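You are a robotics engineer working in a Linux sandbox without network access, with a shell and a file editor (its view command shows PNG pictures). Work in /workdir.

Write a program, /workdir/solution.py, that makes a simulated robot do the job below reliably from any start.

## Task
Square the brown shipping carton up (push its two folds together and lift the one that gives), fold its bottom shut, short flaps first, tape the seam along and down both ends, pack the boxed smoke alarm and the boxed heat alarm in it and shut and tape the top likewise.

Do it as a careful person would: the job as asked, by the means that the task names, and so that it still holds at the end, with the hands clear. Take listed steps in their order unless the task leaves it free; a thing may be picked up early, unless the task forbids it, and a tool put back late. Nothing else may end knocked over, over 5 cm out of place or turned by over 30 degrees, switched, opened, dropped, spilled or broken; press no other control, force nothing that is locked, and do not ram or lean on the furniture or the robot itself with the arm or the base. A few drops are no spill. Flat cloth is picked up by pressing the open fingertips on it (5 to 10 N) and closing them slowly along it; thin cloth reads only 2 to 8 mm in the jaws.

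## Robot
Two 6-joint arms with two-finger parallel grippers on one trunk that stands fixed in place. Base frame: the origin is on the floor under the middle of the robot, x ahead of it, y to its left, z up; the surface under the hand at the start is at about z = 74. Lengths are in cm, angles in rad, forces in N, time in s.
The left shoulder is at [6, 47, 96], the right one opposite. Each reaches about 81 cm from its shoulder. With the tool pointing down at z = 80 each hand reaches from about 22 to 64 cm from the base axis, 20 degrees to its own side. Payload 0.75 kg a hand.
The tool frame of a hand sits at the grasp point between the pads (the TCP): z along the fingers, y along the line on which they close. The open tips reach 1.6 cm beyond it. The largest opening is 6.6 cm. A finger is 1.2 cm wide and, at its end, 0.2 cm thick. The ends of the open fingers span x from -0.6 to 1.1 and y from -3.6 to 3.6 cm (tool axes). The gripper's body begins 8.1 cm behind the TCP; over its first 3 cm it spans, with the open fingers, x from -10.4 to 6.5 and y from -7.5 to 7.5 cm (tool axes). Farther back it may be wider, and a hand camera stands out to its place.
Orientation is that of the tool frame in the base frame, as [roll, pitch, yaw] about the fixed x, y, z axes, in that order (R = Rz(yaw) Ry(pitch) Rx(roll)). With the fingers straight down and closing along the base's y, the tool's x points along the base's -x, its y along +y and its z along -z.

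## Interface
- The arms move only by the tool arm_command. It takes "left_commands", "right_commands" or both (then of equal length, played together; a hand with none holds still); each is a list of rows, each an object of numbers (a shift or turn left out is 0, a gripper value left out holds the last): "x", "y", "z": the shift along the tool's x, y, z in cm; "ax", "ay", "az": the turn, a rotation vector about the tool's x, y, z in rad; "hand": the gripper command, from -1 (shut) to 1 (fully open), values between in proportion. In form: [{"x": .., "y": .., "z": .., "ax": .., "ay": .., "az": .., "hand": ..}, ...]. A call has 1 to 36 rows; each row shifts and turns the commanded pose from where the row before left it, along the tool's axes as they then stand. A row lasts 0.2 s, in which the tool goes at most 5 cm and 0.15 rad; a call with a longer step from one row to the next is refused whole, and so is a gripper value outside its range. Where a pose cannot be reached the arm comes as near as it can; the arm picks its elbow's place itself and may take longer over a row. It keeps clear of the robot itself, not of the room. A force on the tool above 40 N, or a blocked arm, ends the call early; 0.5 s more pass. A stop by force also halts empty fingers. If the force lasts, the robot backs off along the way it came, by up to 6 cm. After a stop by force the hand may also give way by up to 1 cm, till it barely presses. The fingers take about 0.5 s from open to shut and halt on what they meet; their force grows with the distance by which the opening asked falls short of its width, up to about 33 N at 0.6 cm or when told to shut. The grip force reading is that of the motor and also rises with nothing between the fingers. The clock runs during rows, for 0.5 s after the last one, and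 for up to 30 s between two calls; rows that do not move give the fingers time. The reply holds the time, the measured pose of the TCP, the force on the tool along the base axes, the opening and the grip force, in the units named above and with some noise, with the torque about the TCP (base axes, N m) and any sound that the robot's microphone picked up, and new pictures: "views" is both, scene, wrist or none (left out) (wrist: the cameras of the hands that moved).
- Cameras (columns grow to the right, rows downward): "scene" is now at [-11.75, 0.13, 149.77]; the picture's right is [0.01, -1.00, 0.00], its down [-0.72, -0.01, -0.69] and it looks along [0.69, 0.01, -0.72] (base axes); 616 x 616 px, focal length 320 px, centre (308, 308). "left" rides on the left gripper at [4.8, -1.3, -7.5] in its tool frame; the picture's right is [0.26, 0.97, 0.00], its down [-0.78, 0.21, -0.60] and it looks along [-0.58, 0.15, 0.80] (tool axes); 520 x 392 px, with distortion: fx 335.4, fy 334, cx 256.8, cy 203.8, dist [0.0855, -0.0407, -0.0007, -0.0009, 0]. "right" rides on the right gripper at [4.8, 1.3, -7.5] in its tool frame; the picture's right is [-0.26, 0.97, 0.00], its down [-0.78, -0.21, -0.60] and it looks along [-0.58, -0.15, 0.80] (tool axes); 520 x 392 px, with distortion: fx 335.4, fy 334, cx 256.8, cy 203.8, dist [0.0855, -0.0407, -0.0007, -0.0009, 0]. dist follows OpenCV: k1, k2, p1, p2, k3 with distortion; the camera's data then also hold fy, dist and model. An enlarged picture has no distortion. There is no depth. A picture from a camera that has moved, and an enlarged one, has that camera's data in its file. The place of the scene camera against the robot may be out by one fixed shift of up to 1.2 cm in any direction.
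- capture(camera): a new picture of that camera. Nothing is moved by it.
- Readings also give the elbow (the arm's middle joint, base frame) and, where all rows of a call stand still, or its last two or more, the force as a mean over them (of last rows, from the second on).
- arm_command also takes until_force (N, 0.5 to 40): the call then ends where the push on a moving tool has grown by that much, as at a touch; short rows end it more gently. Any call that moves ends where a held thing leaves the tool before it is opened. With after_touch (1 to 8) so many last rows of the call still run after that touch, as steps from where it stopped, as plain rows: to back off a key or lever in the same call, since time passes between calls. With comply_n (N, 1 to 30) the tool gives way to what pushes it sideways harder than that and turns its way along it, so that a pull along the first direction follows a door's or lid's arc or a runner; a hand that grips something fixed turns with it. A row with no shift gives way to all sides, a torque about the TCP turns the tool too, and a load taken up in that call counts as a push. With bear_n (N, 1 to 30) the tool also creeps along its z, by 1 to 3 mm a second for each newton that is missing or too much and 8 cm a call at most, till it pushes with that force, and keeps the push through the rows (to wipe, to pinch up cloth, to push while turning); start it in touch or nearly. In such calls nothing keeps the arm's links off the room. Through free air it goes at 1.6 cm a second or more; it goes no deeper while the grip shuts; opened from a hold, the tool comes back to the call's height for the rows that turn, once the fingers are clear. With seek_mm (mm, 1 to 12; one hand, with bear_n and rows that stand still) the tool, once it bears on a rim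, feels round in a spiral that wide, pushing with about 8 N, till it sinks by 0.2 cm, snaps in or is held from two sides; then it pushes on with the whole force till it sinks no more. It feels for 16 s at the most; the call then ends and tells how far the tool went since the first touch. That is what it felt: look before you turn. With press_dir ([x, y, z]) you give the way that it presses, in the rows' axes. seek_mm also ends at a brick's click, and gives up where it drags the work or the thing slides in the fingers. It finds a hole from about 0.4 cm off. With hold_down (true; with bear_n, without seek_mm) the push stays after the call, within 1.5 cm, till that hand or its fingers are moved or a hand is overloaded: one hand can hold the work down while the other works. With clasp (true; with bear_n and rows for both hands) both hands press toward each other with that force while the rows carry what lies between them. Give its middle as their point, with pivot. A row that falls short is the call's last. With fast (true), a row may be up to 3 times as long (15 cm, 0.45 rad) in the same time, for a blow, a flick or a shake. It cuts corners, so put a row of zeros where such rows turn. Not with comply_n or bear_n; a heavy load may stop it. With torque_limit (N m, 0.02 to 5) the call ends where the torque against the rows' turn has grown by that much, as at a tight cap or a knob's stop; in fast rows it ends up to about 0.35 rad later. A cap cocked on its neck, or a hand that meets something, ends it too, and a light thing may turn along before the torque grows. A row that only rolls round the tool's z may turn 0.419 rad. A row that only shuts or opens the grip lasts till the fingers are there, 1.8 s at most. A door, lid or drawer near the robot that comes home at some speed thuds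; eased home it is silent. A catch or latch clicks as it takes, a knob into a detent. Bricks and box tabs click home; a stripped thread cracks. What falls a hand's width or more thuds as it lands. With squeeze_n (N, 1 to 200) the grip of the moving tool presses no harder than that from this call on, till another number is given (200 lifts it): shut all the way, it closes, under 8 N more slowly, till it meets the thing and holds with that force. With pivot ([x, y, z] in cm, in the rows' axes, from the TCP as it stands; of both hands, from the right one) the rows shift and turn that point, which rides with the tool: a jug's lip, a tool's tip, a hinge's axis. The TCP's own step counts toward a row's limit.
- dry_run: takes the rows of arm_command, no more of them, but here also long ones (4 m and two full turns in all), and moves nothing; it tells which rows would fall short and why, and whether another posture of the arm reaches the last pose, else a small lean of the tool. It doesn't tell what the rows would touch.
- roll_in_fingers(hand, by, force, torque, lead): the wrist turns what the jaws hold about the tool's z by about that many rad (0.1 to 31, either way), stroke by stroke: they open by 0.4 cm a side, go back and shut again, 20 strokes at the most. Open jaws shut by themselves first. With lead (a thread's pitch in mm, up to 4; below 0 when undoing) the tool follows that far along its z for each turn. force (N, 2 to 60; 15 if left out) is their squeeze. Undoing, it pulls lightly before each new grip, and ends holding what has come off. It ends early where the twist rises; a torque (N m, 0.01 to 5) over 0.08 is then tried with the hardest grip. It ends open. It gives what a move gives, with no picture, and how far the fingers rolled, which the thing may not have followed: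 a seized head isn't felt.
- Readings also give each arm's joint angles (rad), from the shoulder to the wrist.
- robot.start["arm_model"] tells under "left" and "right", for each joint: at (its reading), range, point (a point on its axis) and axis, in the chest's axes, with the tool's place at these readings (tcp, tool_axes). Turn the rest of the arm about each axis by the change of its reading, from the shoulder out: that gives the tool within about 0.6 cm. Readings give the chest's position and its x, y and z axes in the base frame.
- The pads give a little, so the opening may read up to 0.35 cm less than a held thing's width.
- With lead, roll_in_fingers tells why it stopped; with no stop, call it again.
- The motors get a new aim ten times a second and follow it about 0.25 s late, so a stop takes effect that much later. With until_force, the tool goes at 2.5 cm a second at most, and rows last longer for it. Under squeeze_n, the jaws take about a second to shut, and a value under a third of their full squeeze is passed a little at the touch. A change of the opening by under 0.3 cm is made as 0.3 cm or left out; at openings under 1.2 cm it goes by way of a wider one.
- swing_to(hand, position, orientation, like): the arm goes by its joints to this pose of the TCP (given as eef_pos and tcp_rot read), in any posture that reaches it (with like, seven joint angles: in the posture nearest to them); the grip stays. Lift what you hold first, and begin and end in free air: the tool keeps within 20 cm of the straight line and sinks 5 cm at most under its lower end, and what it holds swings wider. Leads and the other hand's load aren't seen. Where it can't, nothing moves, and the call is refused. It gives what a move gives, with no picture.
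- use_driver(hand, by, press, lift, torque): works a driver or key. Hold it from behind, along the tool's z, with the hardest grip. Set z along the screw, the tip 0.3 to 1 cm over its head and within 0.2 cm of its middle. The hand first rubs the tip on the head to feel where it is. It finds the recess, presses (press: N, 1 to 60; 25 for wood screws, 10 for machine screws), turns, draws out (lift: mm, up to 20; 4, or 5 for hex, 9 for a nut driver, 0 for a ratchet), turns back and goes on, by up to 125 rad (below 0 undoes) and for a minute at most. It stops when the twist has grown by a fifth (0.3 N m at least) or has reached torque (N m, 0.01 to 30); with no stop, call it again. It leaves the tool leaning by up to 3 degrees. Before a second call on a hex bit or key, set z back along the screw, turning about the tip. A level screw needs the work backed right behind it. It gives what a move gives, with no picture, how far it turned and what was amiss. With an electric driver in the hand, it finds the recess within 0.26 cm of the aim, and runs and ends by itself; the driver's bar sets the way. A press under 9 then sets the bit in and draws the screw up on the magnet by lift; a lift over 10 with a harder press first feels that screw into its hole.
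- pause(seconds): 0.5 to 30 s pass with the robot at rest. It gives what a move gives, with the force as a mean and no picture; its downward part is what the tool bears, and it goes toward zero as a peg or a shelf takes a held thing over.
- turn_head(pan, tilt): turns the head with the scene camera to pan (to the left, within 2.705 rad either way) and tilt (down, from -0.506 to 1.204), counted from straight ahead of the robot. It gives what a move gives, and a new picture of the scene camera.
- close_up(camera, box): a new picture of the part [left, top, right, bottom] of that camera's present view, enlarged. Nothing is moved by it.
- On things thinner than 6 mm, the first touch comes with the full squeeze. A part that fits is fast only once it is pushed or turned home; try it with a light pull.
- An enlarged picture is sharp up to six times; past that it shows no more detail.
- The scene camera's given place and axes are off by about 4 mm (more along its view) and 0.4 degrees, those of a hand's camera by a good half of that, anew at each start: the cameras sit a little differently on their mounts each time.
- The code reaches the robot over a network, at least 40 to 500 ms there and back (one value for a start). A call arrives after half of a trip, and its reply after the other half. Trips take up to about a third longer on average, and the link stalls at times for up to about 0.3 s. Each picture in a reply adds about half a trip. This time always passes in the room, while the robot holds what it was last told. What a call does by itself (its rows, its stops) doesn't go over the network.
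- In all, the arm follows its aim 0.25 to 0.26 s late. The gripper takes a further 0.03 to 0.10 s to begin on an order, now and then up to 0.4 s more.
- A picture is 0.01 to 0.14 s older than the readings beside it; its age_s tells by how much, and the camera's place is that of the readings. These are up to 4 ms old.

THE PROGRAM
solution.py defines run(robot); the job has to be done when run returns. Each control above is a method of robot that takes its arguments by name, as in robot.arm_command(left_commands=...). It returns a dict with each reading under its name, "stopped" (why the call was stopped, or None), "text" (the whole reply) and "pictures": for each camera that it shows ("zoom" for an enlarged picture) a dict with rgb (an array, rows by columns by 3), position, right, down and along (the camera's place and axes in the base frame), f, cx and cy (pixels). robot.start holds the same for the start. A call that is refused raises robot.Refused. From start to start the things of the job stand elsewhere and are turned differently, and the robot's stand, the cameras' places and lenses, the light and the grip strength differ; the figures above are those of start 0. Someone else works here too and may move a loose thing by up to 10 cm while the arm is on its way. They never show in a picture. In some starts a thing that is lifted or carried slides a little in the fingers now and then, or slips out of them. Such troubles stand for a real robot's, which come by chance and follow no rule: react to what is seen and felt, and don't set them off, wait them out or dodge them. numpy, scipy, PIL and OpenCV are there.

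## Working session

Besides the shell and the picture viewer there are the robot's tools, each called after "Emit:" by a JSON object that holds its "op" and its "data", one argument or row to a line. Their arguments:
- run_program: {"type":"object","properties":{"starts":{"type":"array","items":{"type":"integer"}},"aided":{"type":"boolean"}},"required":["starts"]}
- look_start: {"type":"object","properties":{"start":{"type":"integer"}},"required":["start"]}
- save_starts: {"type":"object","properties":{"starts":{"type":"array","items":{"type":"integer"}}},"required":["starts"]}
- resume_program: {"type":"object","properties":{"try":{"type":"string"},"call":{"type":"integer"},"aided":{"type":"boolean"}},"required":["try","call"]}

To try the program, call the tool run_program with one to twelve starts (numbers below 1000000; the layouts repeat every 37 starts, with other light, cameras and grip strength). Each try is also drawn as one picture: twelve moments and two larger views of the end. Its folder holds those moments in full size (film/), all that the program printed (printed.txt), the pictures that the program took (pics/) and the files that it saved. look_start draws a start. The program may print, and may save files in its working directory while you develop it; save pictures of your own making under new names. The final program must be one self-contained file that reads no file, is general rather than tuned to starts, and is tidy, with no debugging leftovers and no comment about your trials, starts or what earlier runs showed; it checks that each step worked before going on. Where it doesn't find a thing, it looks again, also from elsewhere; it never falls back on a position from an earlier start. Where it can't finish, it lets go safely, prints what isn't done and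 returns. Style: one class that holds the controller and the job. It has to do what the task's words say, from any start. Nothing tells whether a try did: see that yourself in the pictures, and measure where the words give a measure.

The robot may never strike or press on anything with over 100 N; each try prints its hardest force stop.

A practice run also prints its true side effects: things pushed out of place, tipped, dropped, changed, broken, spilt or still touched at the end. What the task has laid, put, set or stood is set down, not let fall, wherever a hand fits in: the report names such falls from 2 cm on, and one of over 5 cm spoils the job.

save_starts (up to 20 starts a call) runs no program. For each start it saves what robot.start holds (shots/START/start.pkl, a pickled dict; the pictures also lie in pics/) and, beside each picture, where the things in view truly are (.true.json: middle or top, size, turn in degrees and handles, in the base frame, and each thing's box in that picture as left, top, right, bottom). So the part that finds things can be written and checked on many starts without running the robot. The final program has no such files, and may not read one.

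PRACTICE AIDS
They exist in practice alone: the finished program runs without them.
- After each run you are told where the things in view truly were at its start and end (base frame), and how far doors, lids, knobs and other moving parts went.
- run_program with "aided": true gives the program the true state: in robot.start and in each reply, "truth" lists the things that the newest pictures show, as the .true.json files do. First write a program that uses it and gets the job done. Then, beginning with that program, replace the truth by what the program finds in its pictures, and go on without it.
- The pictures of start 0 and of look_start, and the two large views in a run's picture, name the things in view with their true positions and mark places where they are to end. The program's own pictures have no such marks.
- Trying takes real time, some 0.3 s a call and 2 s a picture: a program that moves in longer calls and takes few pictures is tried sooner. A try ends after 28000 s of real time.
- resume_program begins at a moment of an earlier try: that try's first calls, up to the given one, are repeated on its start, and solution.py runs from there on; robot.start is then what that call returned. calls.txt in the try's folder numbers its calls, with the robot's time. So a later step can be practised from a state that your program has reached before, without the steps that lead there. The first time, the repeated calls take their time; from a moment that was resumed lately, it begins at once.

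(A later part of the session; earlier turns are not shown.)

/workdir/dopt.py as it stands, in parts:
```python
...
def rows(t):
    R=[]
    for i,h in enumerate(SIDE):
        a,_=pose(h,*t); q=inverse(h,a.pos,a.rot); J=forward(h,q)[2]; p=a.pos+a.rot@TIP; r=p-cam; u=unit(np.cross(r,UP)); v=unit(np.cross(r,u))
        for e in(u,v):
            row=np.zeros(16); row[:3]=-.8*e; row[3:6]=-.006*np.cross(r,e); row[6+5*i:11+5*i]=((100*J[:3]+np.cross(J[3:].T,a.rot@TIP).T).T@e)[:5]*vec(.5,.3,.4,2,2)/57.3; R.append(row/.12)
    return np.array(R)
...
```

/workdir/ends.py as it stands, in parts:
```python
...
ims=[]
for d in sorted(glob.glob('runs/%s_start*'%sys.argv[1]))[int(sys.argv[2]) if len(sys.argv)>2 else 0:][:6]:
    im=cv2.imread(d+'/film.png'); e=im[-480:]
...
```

```bash
cd /workdir && for s in 182 183 189; do echo "== $s"; awk '{print $4}' runs/174_start$s/calls.txt | sort | uniq -c | tr '\n' ' '; echo; tail -1 runs/174_start$s/calls.txt; ls runs/174_start$s/pics/*.png | xargs -n1 basename | sed 's/.png//' | tr '\n' ' '; echo; done; cat vs.py
```

```text
== 182
    357 arm_command      21 capture      85 close_up       1 pause       4 swing_to       1 turn_head 
469 834.7 s close_up
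000_left 000_right 000_scene 004_scene 007_zoom 009_zoom 011_zoom 014_zoom 016_zoom 018_zoom 021_zoom 023_zoom 025_zoom 028_zoom 030_scene 031_zoom 032_scene 033_zoom 034_scene 035_zoom 042_zoom 059_scene 060_zoom 061_scene 062_zoom 067_zoom 085_scene 086_zoom 087_scene 088_zoom 089_scene 090_zoom 093_zoom 103_scene 104_zoom 110_zoom 123_scene 124_zoom 128_zoom 141_scene 142_zoom 145_zoom 165_zoom 168_scene 169_zoom 172_zoom 174_zoom 182_zoom 188_zoom 218_zoom 219_zoom 222_zoom 229_zoom 235_zoom 237_zoom 238_scene 239_zoom 242_zoom 253_zoom 301_zoom 302_zoom 303_scene 304_zoom 305_zoom 308_zoom 314_zoom 319_zoom 321_zoom 329_zoom 332_zoom 339_scene 340_zoom 341_scene 342_zoom 343_zoom 344_zoom 345_scene 346_zoom 347_scene 348_zoom 353_zoom 359_zoom 360_zoom 369_zoom 370_zoom 371_zoom 372_zoom 373_scene 374_zoom 378_zoom 384_zoom 385_zoom 397_zoom 398_zoom 399_zoom 403_zoom 433_zoom 434_zoom 437_zoom 443_zoom 449_zoom 451_zoom 452_scene 453_zoom 457_zoom 465_zoom 511_zoom 512_zoom 513_scene 514_zoom 
== 183
    386 arm_command      21 capture      86 close_up       1 pause       4 swing_to       1 turn_head 
499 1005.0 s close_up
000_left 000_right 000_scene 005_scene 008_zoom 010_zoom 013_zoom 015_zoom 018_zoom 020_zoom 023_zoom 025_zoom 028_zoom 030_zoom 033_scene 034_zoom 035_scene 036_zoom 037_scene 038_zoom 043_zoom 059_scene 060_zoom 061_scene 062_zoom 068_zoom 085_scene 086_zoom 087_scene 088_zoom 089_scene 090_zoom 096_zoom 105_scene 106_zoom 112_zoom 125_scene 126_zoom 129_zoom 153_scene 154_zoom 159_zoom 166_zoom 184_zoom 185_scene 186_zoom 189_zoom 192_zoom 200_zoom 206_zoom 236_zoom 237_zoom 241_zoom 247_zoom 253_zoom 255_zoom 256_scene 257_zoom 261_zoom 270_zoom 323_zoom 324_zoom 325_scene 326_zoom 327_zoom 330_zoom 336_zoom 341_zoom 346_zoom 354_zoom 358_zoom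 365_scene 366_zoom 367_scene 368_zoom 369_zoom 370_zoom 371_scene 372_zoom 373_scene 374_zoom 379_zoom 385_zoom 386_zoom 397_zoom 398_zoom 399_zoom 400_zoom 401_scene 402_zoom 407_zoom 413_zoom 414_zoom 428_zoom 429_zoom 430_zoom 435_zoom 465_zoom 466_zoom 469_zoom 475_zoom 480_zoom 482_zoom 483_scene 484_zoom 490_zoom 496_zoom 546_zoom 547_zoom 548_scene 549_zoom 
== 189
    408 arm_command      27 capture      93 close_up       1 pause       4 swing_to       1 turn_head 
534 923.0 s close_up
000_left 000_right 000_scene 005_scene 008_zoom 010_zoom 012_zoom 015_zoom 017_zoom 019_zoom 022_zoom 024_zoom 027_zoom 029_zoom 032_scene 033_zoom 034_scene 035_zoom 036_scene 037_zoom 042_zoom 059_scene 060_zoom 061_scene 062_zoom 068_zoom 085_scene 086_zoom 087_scene 088_zoom 089_scene 090_zoom 091_scene 092_zoom 095_zoom 113_scene 114_zoom 115_scene 116_zoom 117_scene 118_zoom 123_zoom 134_scene 135_zoom 140_zoom 153_scene 154_zoom 160_zoom 173_scene 174_zoom 184_scene 185_zoom 191_zoom 208_scene 209_zoom 212_zoom 229_zoom 230_scene 231_zoom 234_zoom 236_zoom 243_zoom 250_zoom 281_zoom 282_zoom 285_zoom 292_zoom 298_zoom 300_zoom 301_scene 302_zoom 307_zoom 315_zoom 358_zoom 359_zoom 360_scene 361_zoom 362_zoom 365_zoom 371_zoom 376_zoom 380_zoom 388_zoom 393_zoom 400_scene 401_zoom 402_scene 403_zoom 404_zoom 405_zoom 406_scene 407_zoom 408_scene 409_zoom 415_zoom 422_zoom 423_zoom 432_zoom 433_zoom 434_zoom 435_zoom 436_scene 437_zoom 440_zoom 449_zoom 450_zoom 464_zoom 465_zoom 466_zoom 472_zoom 500_zoom 501_zoom 505_zoom 511_zoom 517_zoom 519_zoom 520_scene 521_zoom 527_zoom 535_zoom 579_zoom 580_zoom 581_scene 582_zoom 
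import sys,glob,cv2,numpy as np
# vs.py cols size pattern... -> m.png
cols,size=int(sys.argv[1]),int(sys.argv[2]); ims=[]
for p in sys.argv[3:]:
    for f in sorted(glob.glob('runs/'+p+'*.png')):
        im=cv2.resize(cv2.imread(f),(size,size),interpolation=cv2.INTER_AREA); im=(255*(im/255.)**0.7).astype(np.uint8)
        cv2.putText(im,f.split('/')[-1][:-4],(3,14),0,0.45,(0,255,255),1); ims.append(im)
while len(ims)%cols: ims.append(ims[0]*0)
cv2.imwrite('m.png',np.vstack([np.hstack(ims[i:i+cols]) for i in range(0,len(ims),cols)]))
```

View /workdir/runs/174_start189/film.png

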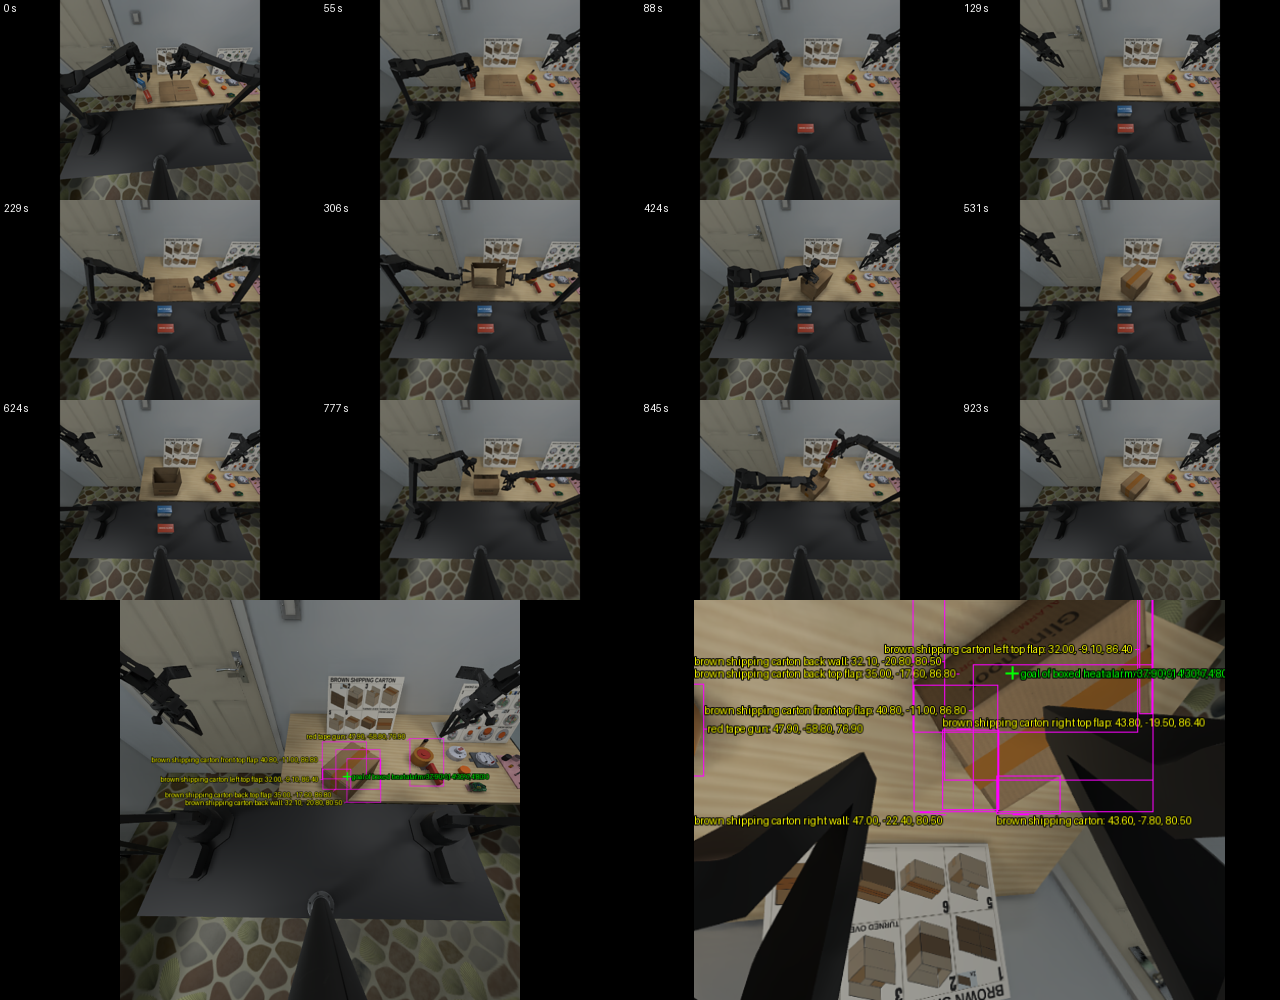

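View /workdir/runs/174_start183/film.png

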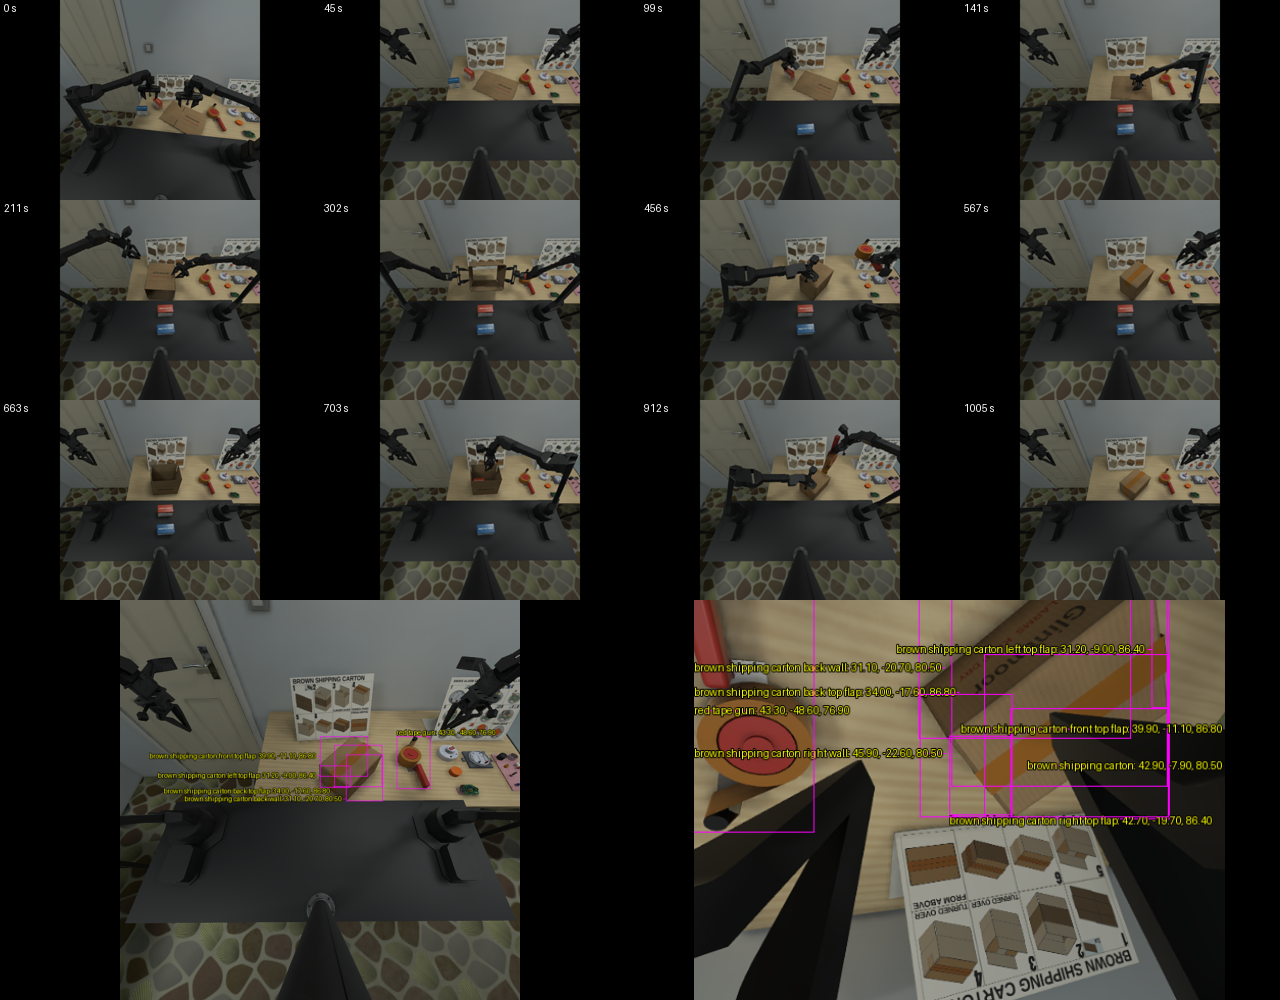

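```bash
cd /workdir && cat > chk174.py <<'EOF'
import sys,glob,cv2,json,os,numpy as np
# chk174.py RUN first n : per try, the check pictures after each taping and after packing
run=sys.argv[1]; rows=[]
for d in sorted(glob.glob('runs/%s_start*'%run))[int(sys.argv[2]):][:int(sys.argv[3])]:
    fs=sorted(glob.glob(d+'/pics/*.png')); num=[int(os.path.basename(f)[:3]) for f in fs]
    # taping = long stretch without pictures followed by two close-ups, a scene picture and a close-up
    tapes=[i for i in range(1,len(fs)-3) if num[i]-num[i-1]>=35 and 'scene' in fs[i+2]]
    print(d,[num[i] for i in tapes])
    pick=[]
    for i in (tapes[0],tapes[-1]): pick+= [fs[i],fs[i+1],fs[i+3]]
    ims=[]
    for f in pick:
        im=cv2.resize(cv2.imread(f),(280,280),interpolation=cv2.INTER_AREA); im=(255*(im/255.)**0.7).astype(np.uint8)
        cv2.putText(im,d.split('start')[1]+' '+os.path.basename(f)[:3],(3,14),0,0.5,(0,255,255),1); ims.append(im)
    rows.append(np.hstack(ims))
cv2.imwrite('m.png',np.vstack(rows))
EOF
python3 chk174.py 174 0 4 && cp m.png m_a.png; python3 chk174.py 174 4 4 && cp m.png m_b.png; python3 chk174.py 174 8 4 && cp m.png m_c.png
```

```text
runs/174_start182 [301, 511]
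runs/174_start183 [323, 546]
runs/174_start184 [291, 520]
runs/174_start185 [294, 534]
runs/174_start186 [294, 506]
runs/174_start187 [306, 523]
runs/174_start188 [287, 513]
runs/174_start189 [358, 579]
runs/174_start190 [302, 534]
runs/174_start191 [318, 533]
runs/174_start192 [289, 505]
runs/174_start193 [316, 540]
```

View /workdir/m_a.png

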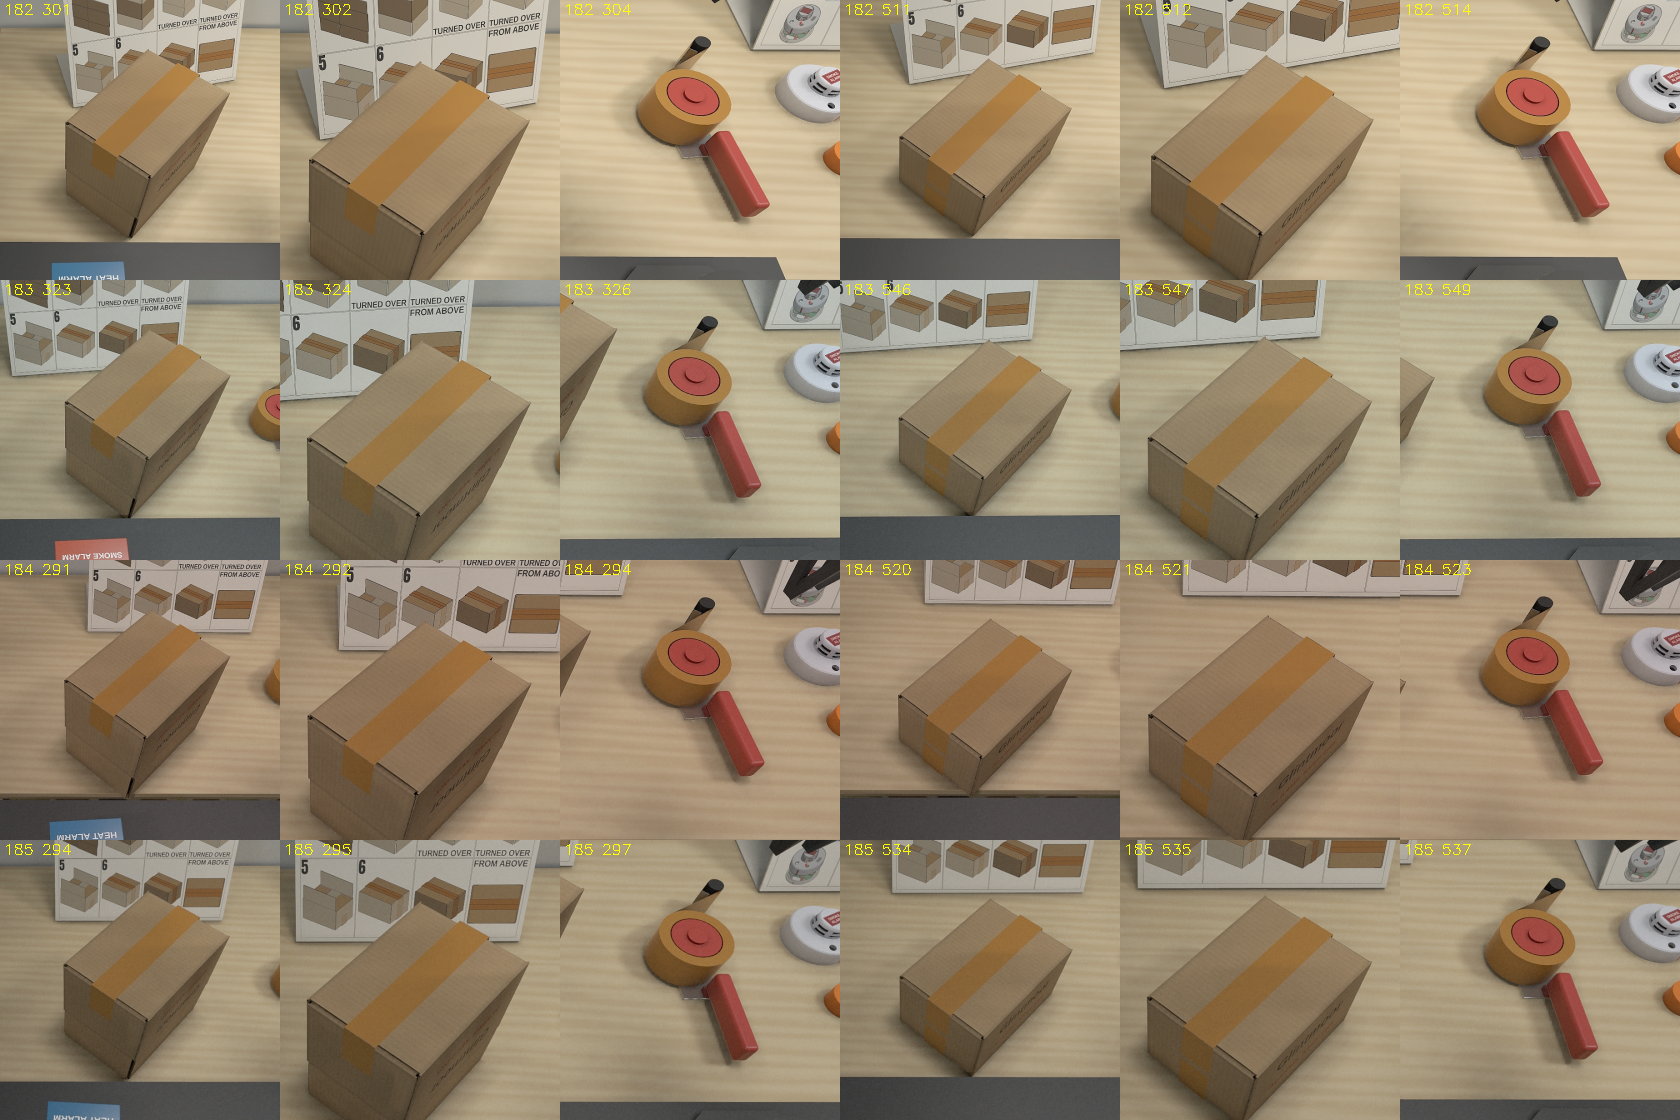

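```bash
cd /workdir && cat > chk174.py <<'EOF'
import sys,glob,cv2,json,os,numpy as np
# chk174.py RUN first n : per try, bottom taped, packed, top taped, far end at the finish
run=sys.argv[1]; rows=[]
for d in sorted(glob.glob('runs/%s_start*'%run))[int(sys.argv[2]):][:int(sys.argv[3])]:
    fs=sorted(glob.glob(d+'/pics/*.png')); num=[int(os.path.basename(f)[:3]) for f in fs]
    tapes=[i for i in range(1,len(fs)-3) if num[i]-num[i-1]>=35 and 'scene' in fs[i+2]]
    # the last three close-ups in a row before the top is folded
    fold=[i for i in range(tapes[0]+5,tapes[-1]) if num[i]-num[i-1]>=24][0]
    print(d,[num[i] for i in tapes],num[fold])
    pick=[fs[tapes[0]+1],fs[fold-2],fs[tapes[-1]+1]]
    ims=[]
    for f in pick:
        im=cv2.resize(cv2.imread(f),(280,280),interpolation=cv2.INTER_AREA); im=(255*(im/255.)**0.6).astype(np.uint8)
        cv2.putText(im,d.split('start')[1]+' '+os.path.basename(f)[:3],(3,14),0,0.5,(0,255,255),1); ims.append(im)
    rows.append(np.hstack(ims))
while len(rows)%2: rows.append(rows[0]*0)
cv2.imwrite('m.png',np.vstack([np.hstack(rows[i:i+2]) for i in range(0,len(rows),2)]))
EOF
python3 chk174.py 174 0 12; ls runs/174_start182/film
```

```text
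runs/174_start182 [301, 511] 433
runs/174_start183 [323, 546] 465
runs/174_start184 [291, 520] 436
runs/174_start185 [294, 534] 457
runs/174_start186 [294, 506] 433
runs/174_start187 [306, 523] 447
runs/174_start188 [287, 513] 430
runs/174_start189 [358, 579] 500
runs/174_start190 [302, 534] 452
runs/174_start191 [318, 533] 456
runs/174_start192 [289, 505] 421
runs/174_start193 [316, 540] 455
00_0s.png
01_39s.png
02_75s.png
03_111s.png
04_166s.png
05_245s.png
06_381s.png
07_466s.png
08_545s.png
09_579s.png
10_713s.png
11_835s.png
```

View /workdir/m.png

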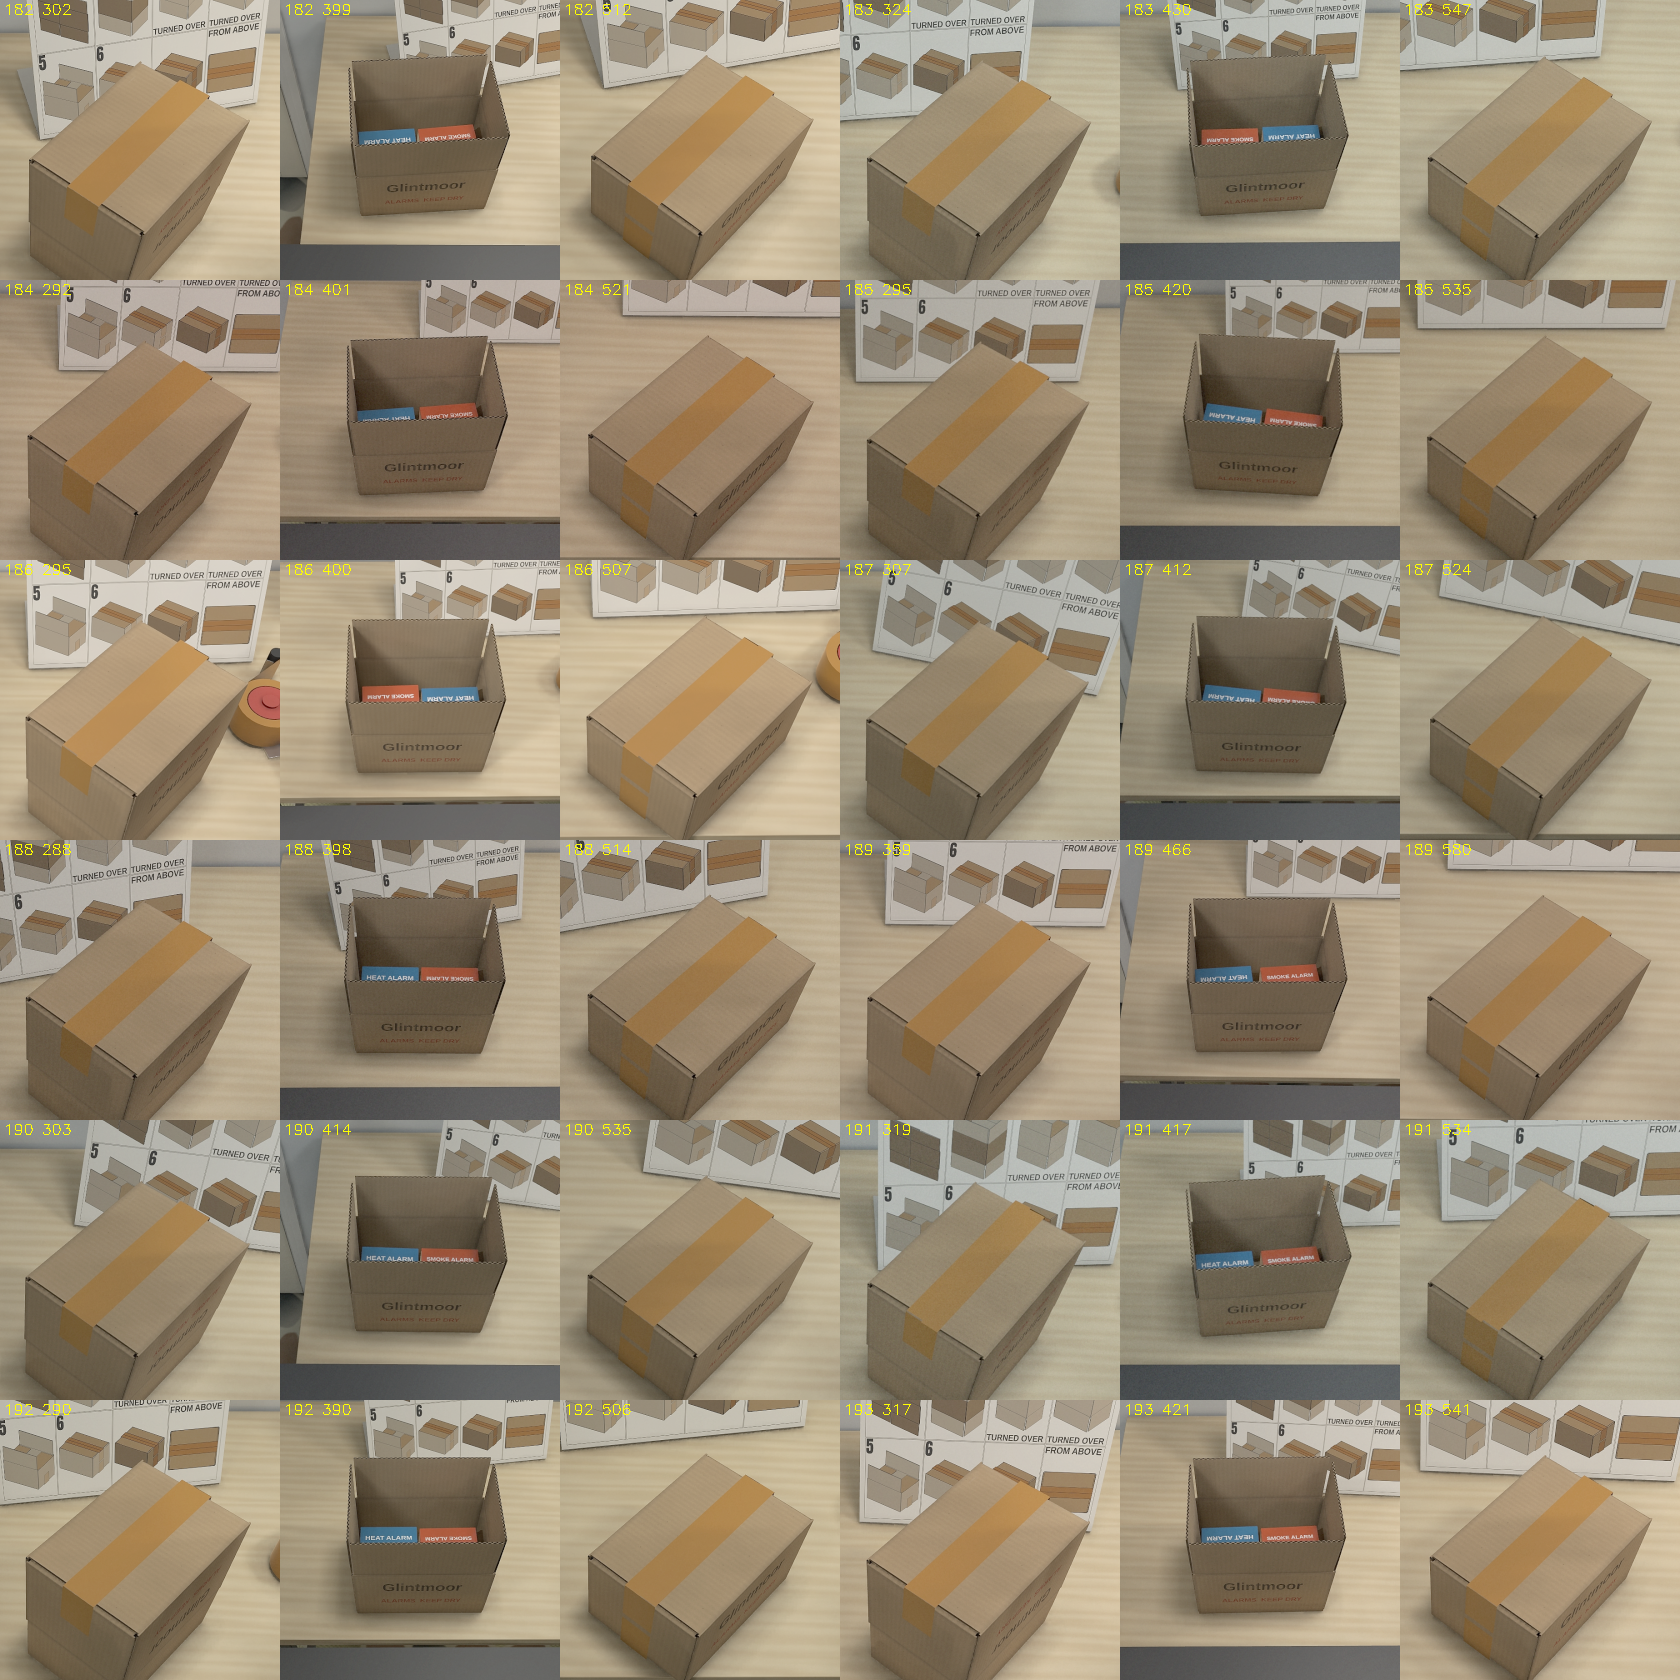

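```bash
cd /workdir && python3 vs.py 6 280 174_start183/pics/112 174_start183/pics/126 174_start183/pics/129 174_start183/pics/154 174_start183/pics/159 174_start183/pics/166 174_start183/pics/184 174_start183/pics/186 174_start183/pics/189 174_start189/pics/092 174_start189/pics/095 174_start189/pics/114 174_start189/pics/116 174_start189/pics/118 174_start189/pics/123 174_start189/pics/135 174_start189/pics/140 174_start189/pics/154 174_start189/pics/160 174_start189/pics/174 174_start189/pics/185 174_start189/pics/191 174_start189/pics/209 174_start189/pics/212; grep -n "def square" -A75 solution.py | head -190
```

```text
1260:    def square_up(self):
1261-        tube, angle = self.lay_out()
1262-        if angle < 75:
1263-            fold = self.flank(tube)
1264-            if angle < 2 * AJAR:
1265-                self.break_open(fold, next(self.rises))
1266-                angle = AJAR
1267-            self.lift(12, "right")
1268-            tube, _ = self.find_tube((tube, angle))
1269-            self.bend_square(Place(tube.at(0, FLAT / 2, 0), tube.yaw), angle)
1270-            tube, angle = self.find_tube((tube, 88))
1271-        if abs(angle - 90) > 15:
1272-            raise Trouble("the carton did not stay square")
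1273-
1274-    # ------------------------------------------------------------------------ turning the carton
1275-
1276-    def tumble(self, start, first, end):
1277-        """Clasps the end walls at `start` and stands the carton at the work place with that end up.
1278-
1279-        On the way the hands, and with them the carton, pitch about the seam's line from the angle `first`.
1280-        """
1281-        def clasping(stage, gap=0.0, push=0.0):
1282-            place, pitch = stage
1283-            return {hand: Aim.touching(place.at(0, side * (END + gap), 0),
1284-                                       place.rot @ ry(pitch) @ leaning(hand, 75, 180), UPPER_CORNER, jaw,
1285-                                       place.rot @ vec(0, -side * push, 0.04 * push))
1286-                    for hand, side in SIDE.items()}
1287-
1288-        height, last, jaw = CLASPS[end]
1289-        aloft = WORK.level(TABLE + 19.5 if first != last else height + 3)
1290-        way = [(start, first), (start.raised(3), first)]
1291-        way += [(aloft, pitch) for pitch in np.linspace(first, last, 1 + abs(last - first) // 5)]
1292-        self.clasp("carton", clasping, way + [(WORK.level(height + rise), last) for rise in (1, -0.3)], 12)
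1293-        self.carton = WORK
1294-
1295-    def stand_up(self):
1296-        """Stands the lying tube on end, its bottom flaps up."""
1297-        tube, angle = self.find_tube()
1298-        self.tumble(Place(tube.at(0, WIDTH / 2 * (1 - cos(angle)), FLANK), tube.yaw), -90, "bottom")
1299-
1300-    def turn_over(self):
1301-        self.slide(WORK, "bottom")
1302-        self.tumble(self.carton.raised(-8.7), 90, "top")
1303-
1304-    def centre(self, end):
1305-        """Sees to it that the open carton stands at the work place."""
1306-        height, pitch, _ = CLASPS[end]
1307-        for _ in range(3):
1308-            self.find_carton(end, is_open=True)
1309-            if self.carton.distance(WORK) < 3 and abs(self.carton.yaw) < 9:
1310-                return
1311-            self.tumble(self.carton.level(height), pitch, end)
1312-        raise Trouble("the carton could not be put in place")
1313-
1314-    @staticmethod
1315-    def at_corners(place, gap=0.0, push=0.0):
1316-        """Each hand's open fingertips either side of one of two opposite corners."""
1317-        twist, aims = 24, {}
1318-        for hand, side in SIDE.items():
1319-            middle = side * vec(FLANK + gap - OPEN / 2 * cos(twist), END + gap - OPEN / 2 * sin(twist), 0)
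1320-            aims[hand] = Aim.touching(place.at(*middle) - 2.2 * UP, place.rot @ rz(-twist) @ leaning(hand, 26),
1321-                                      UPPER_CORNER, OPEN, -push * place.rot @ unit(middle * vec(0.5, 1, 0)))
1322-        return aims
1323-
1324-    def slide(self, goal, end):
1325-        """Slides and turns the carton on the table."""
1326-        goal = goal.level(HINGES[end])
1327-        for leeway in (1, 1, 1.3, 1.6, 2, 2):
1328-            self.find_carton(end)
1329-            start = self.carton
1330-            if start.distance(goal) < 1.5 * leeway and abs(start.yaw - goal.yaw) < 4.5 * leeway:
1331-                return
1332-            self.travel(**self.at_corners(start.raised(4), 2))
1333-            self.move(2.0, **self.at_corners(start, 1.5))
1334-            self.confirm("carton")
1335-            shares = np.linspace(0, 1, 2 + int(abs(goal.yaw - start.yaw) / 5))
```

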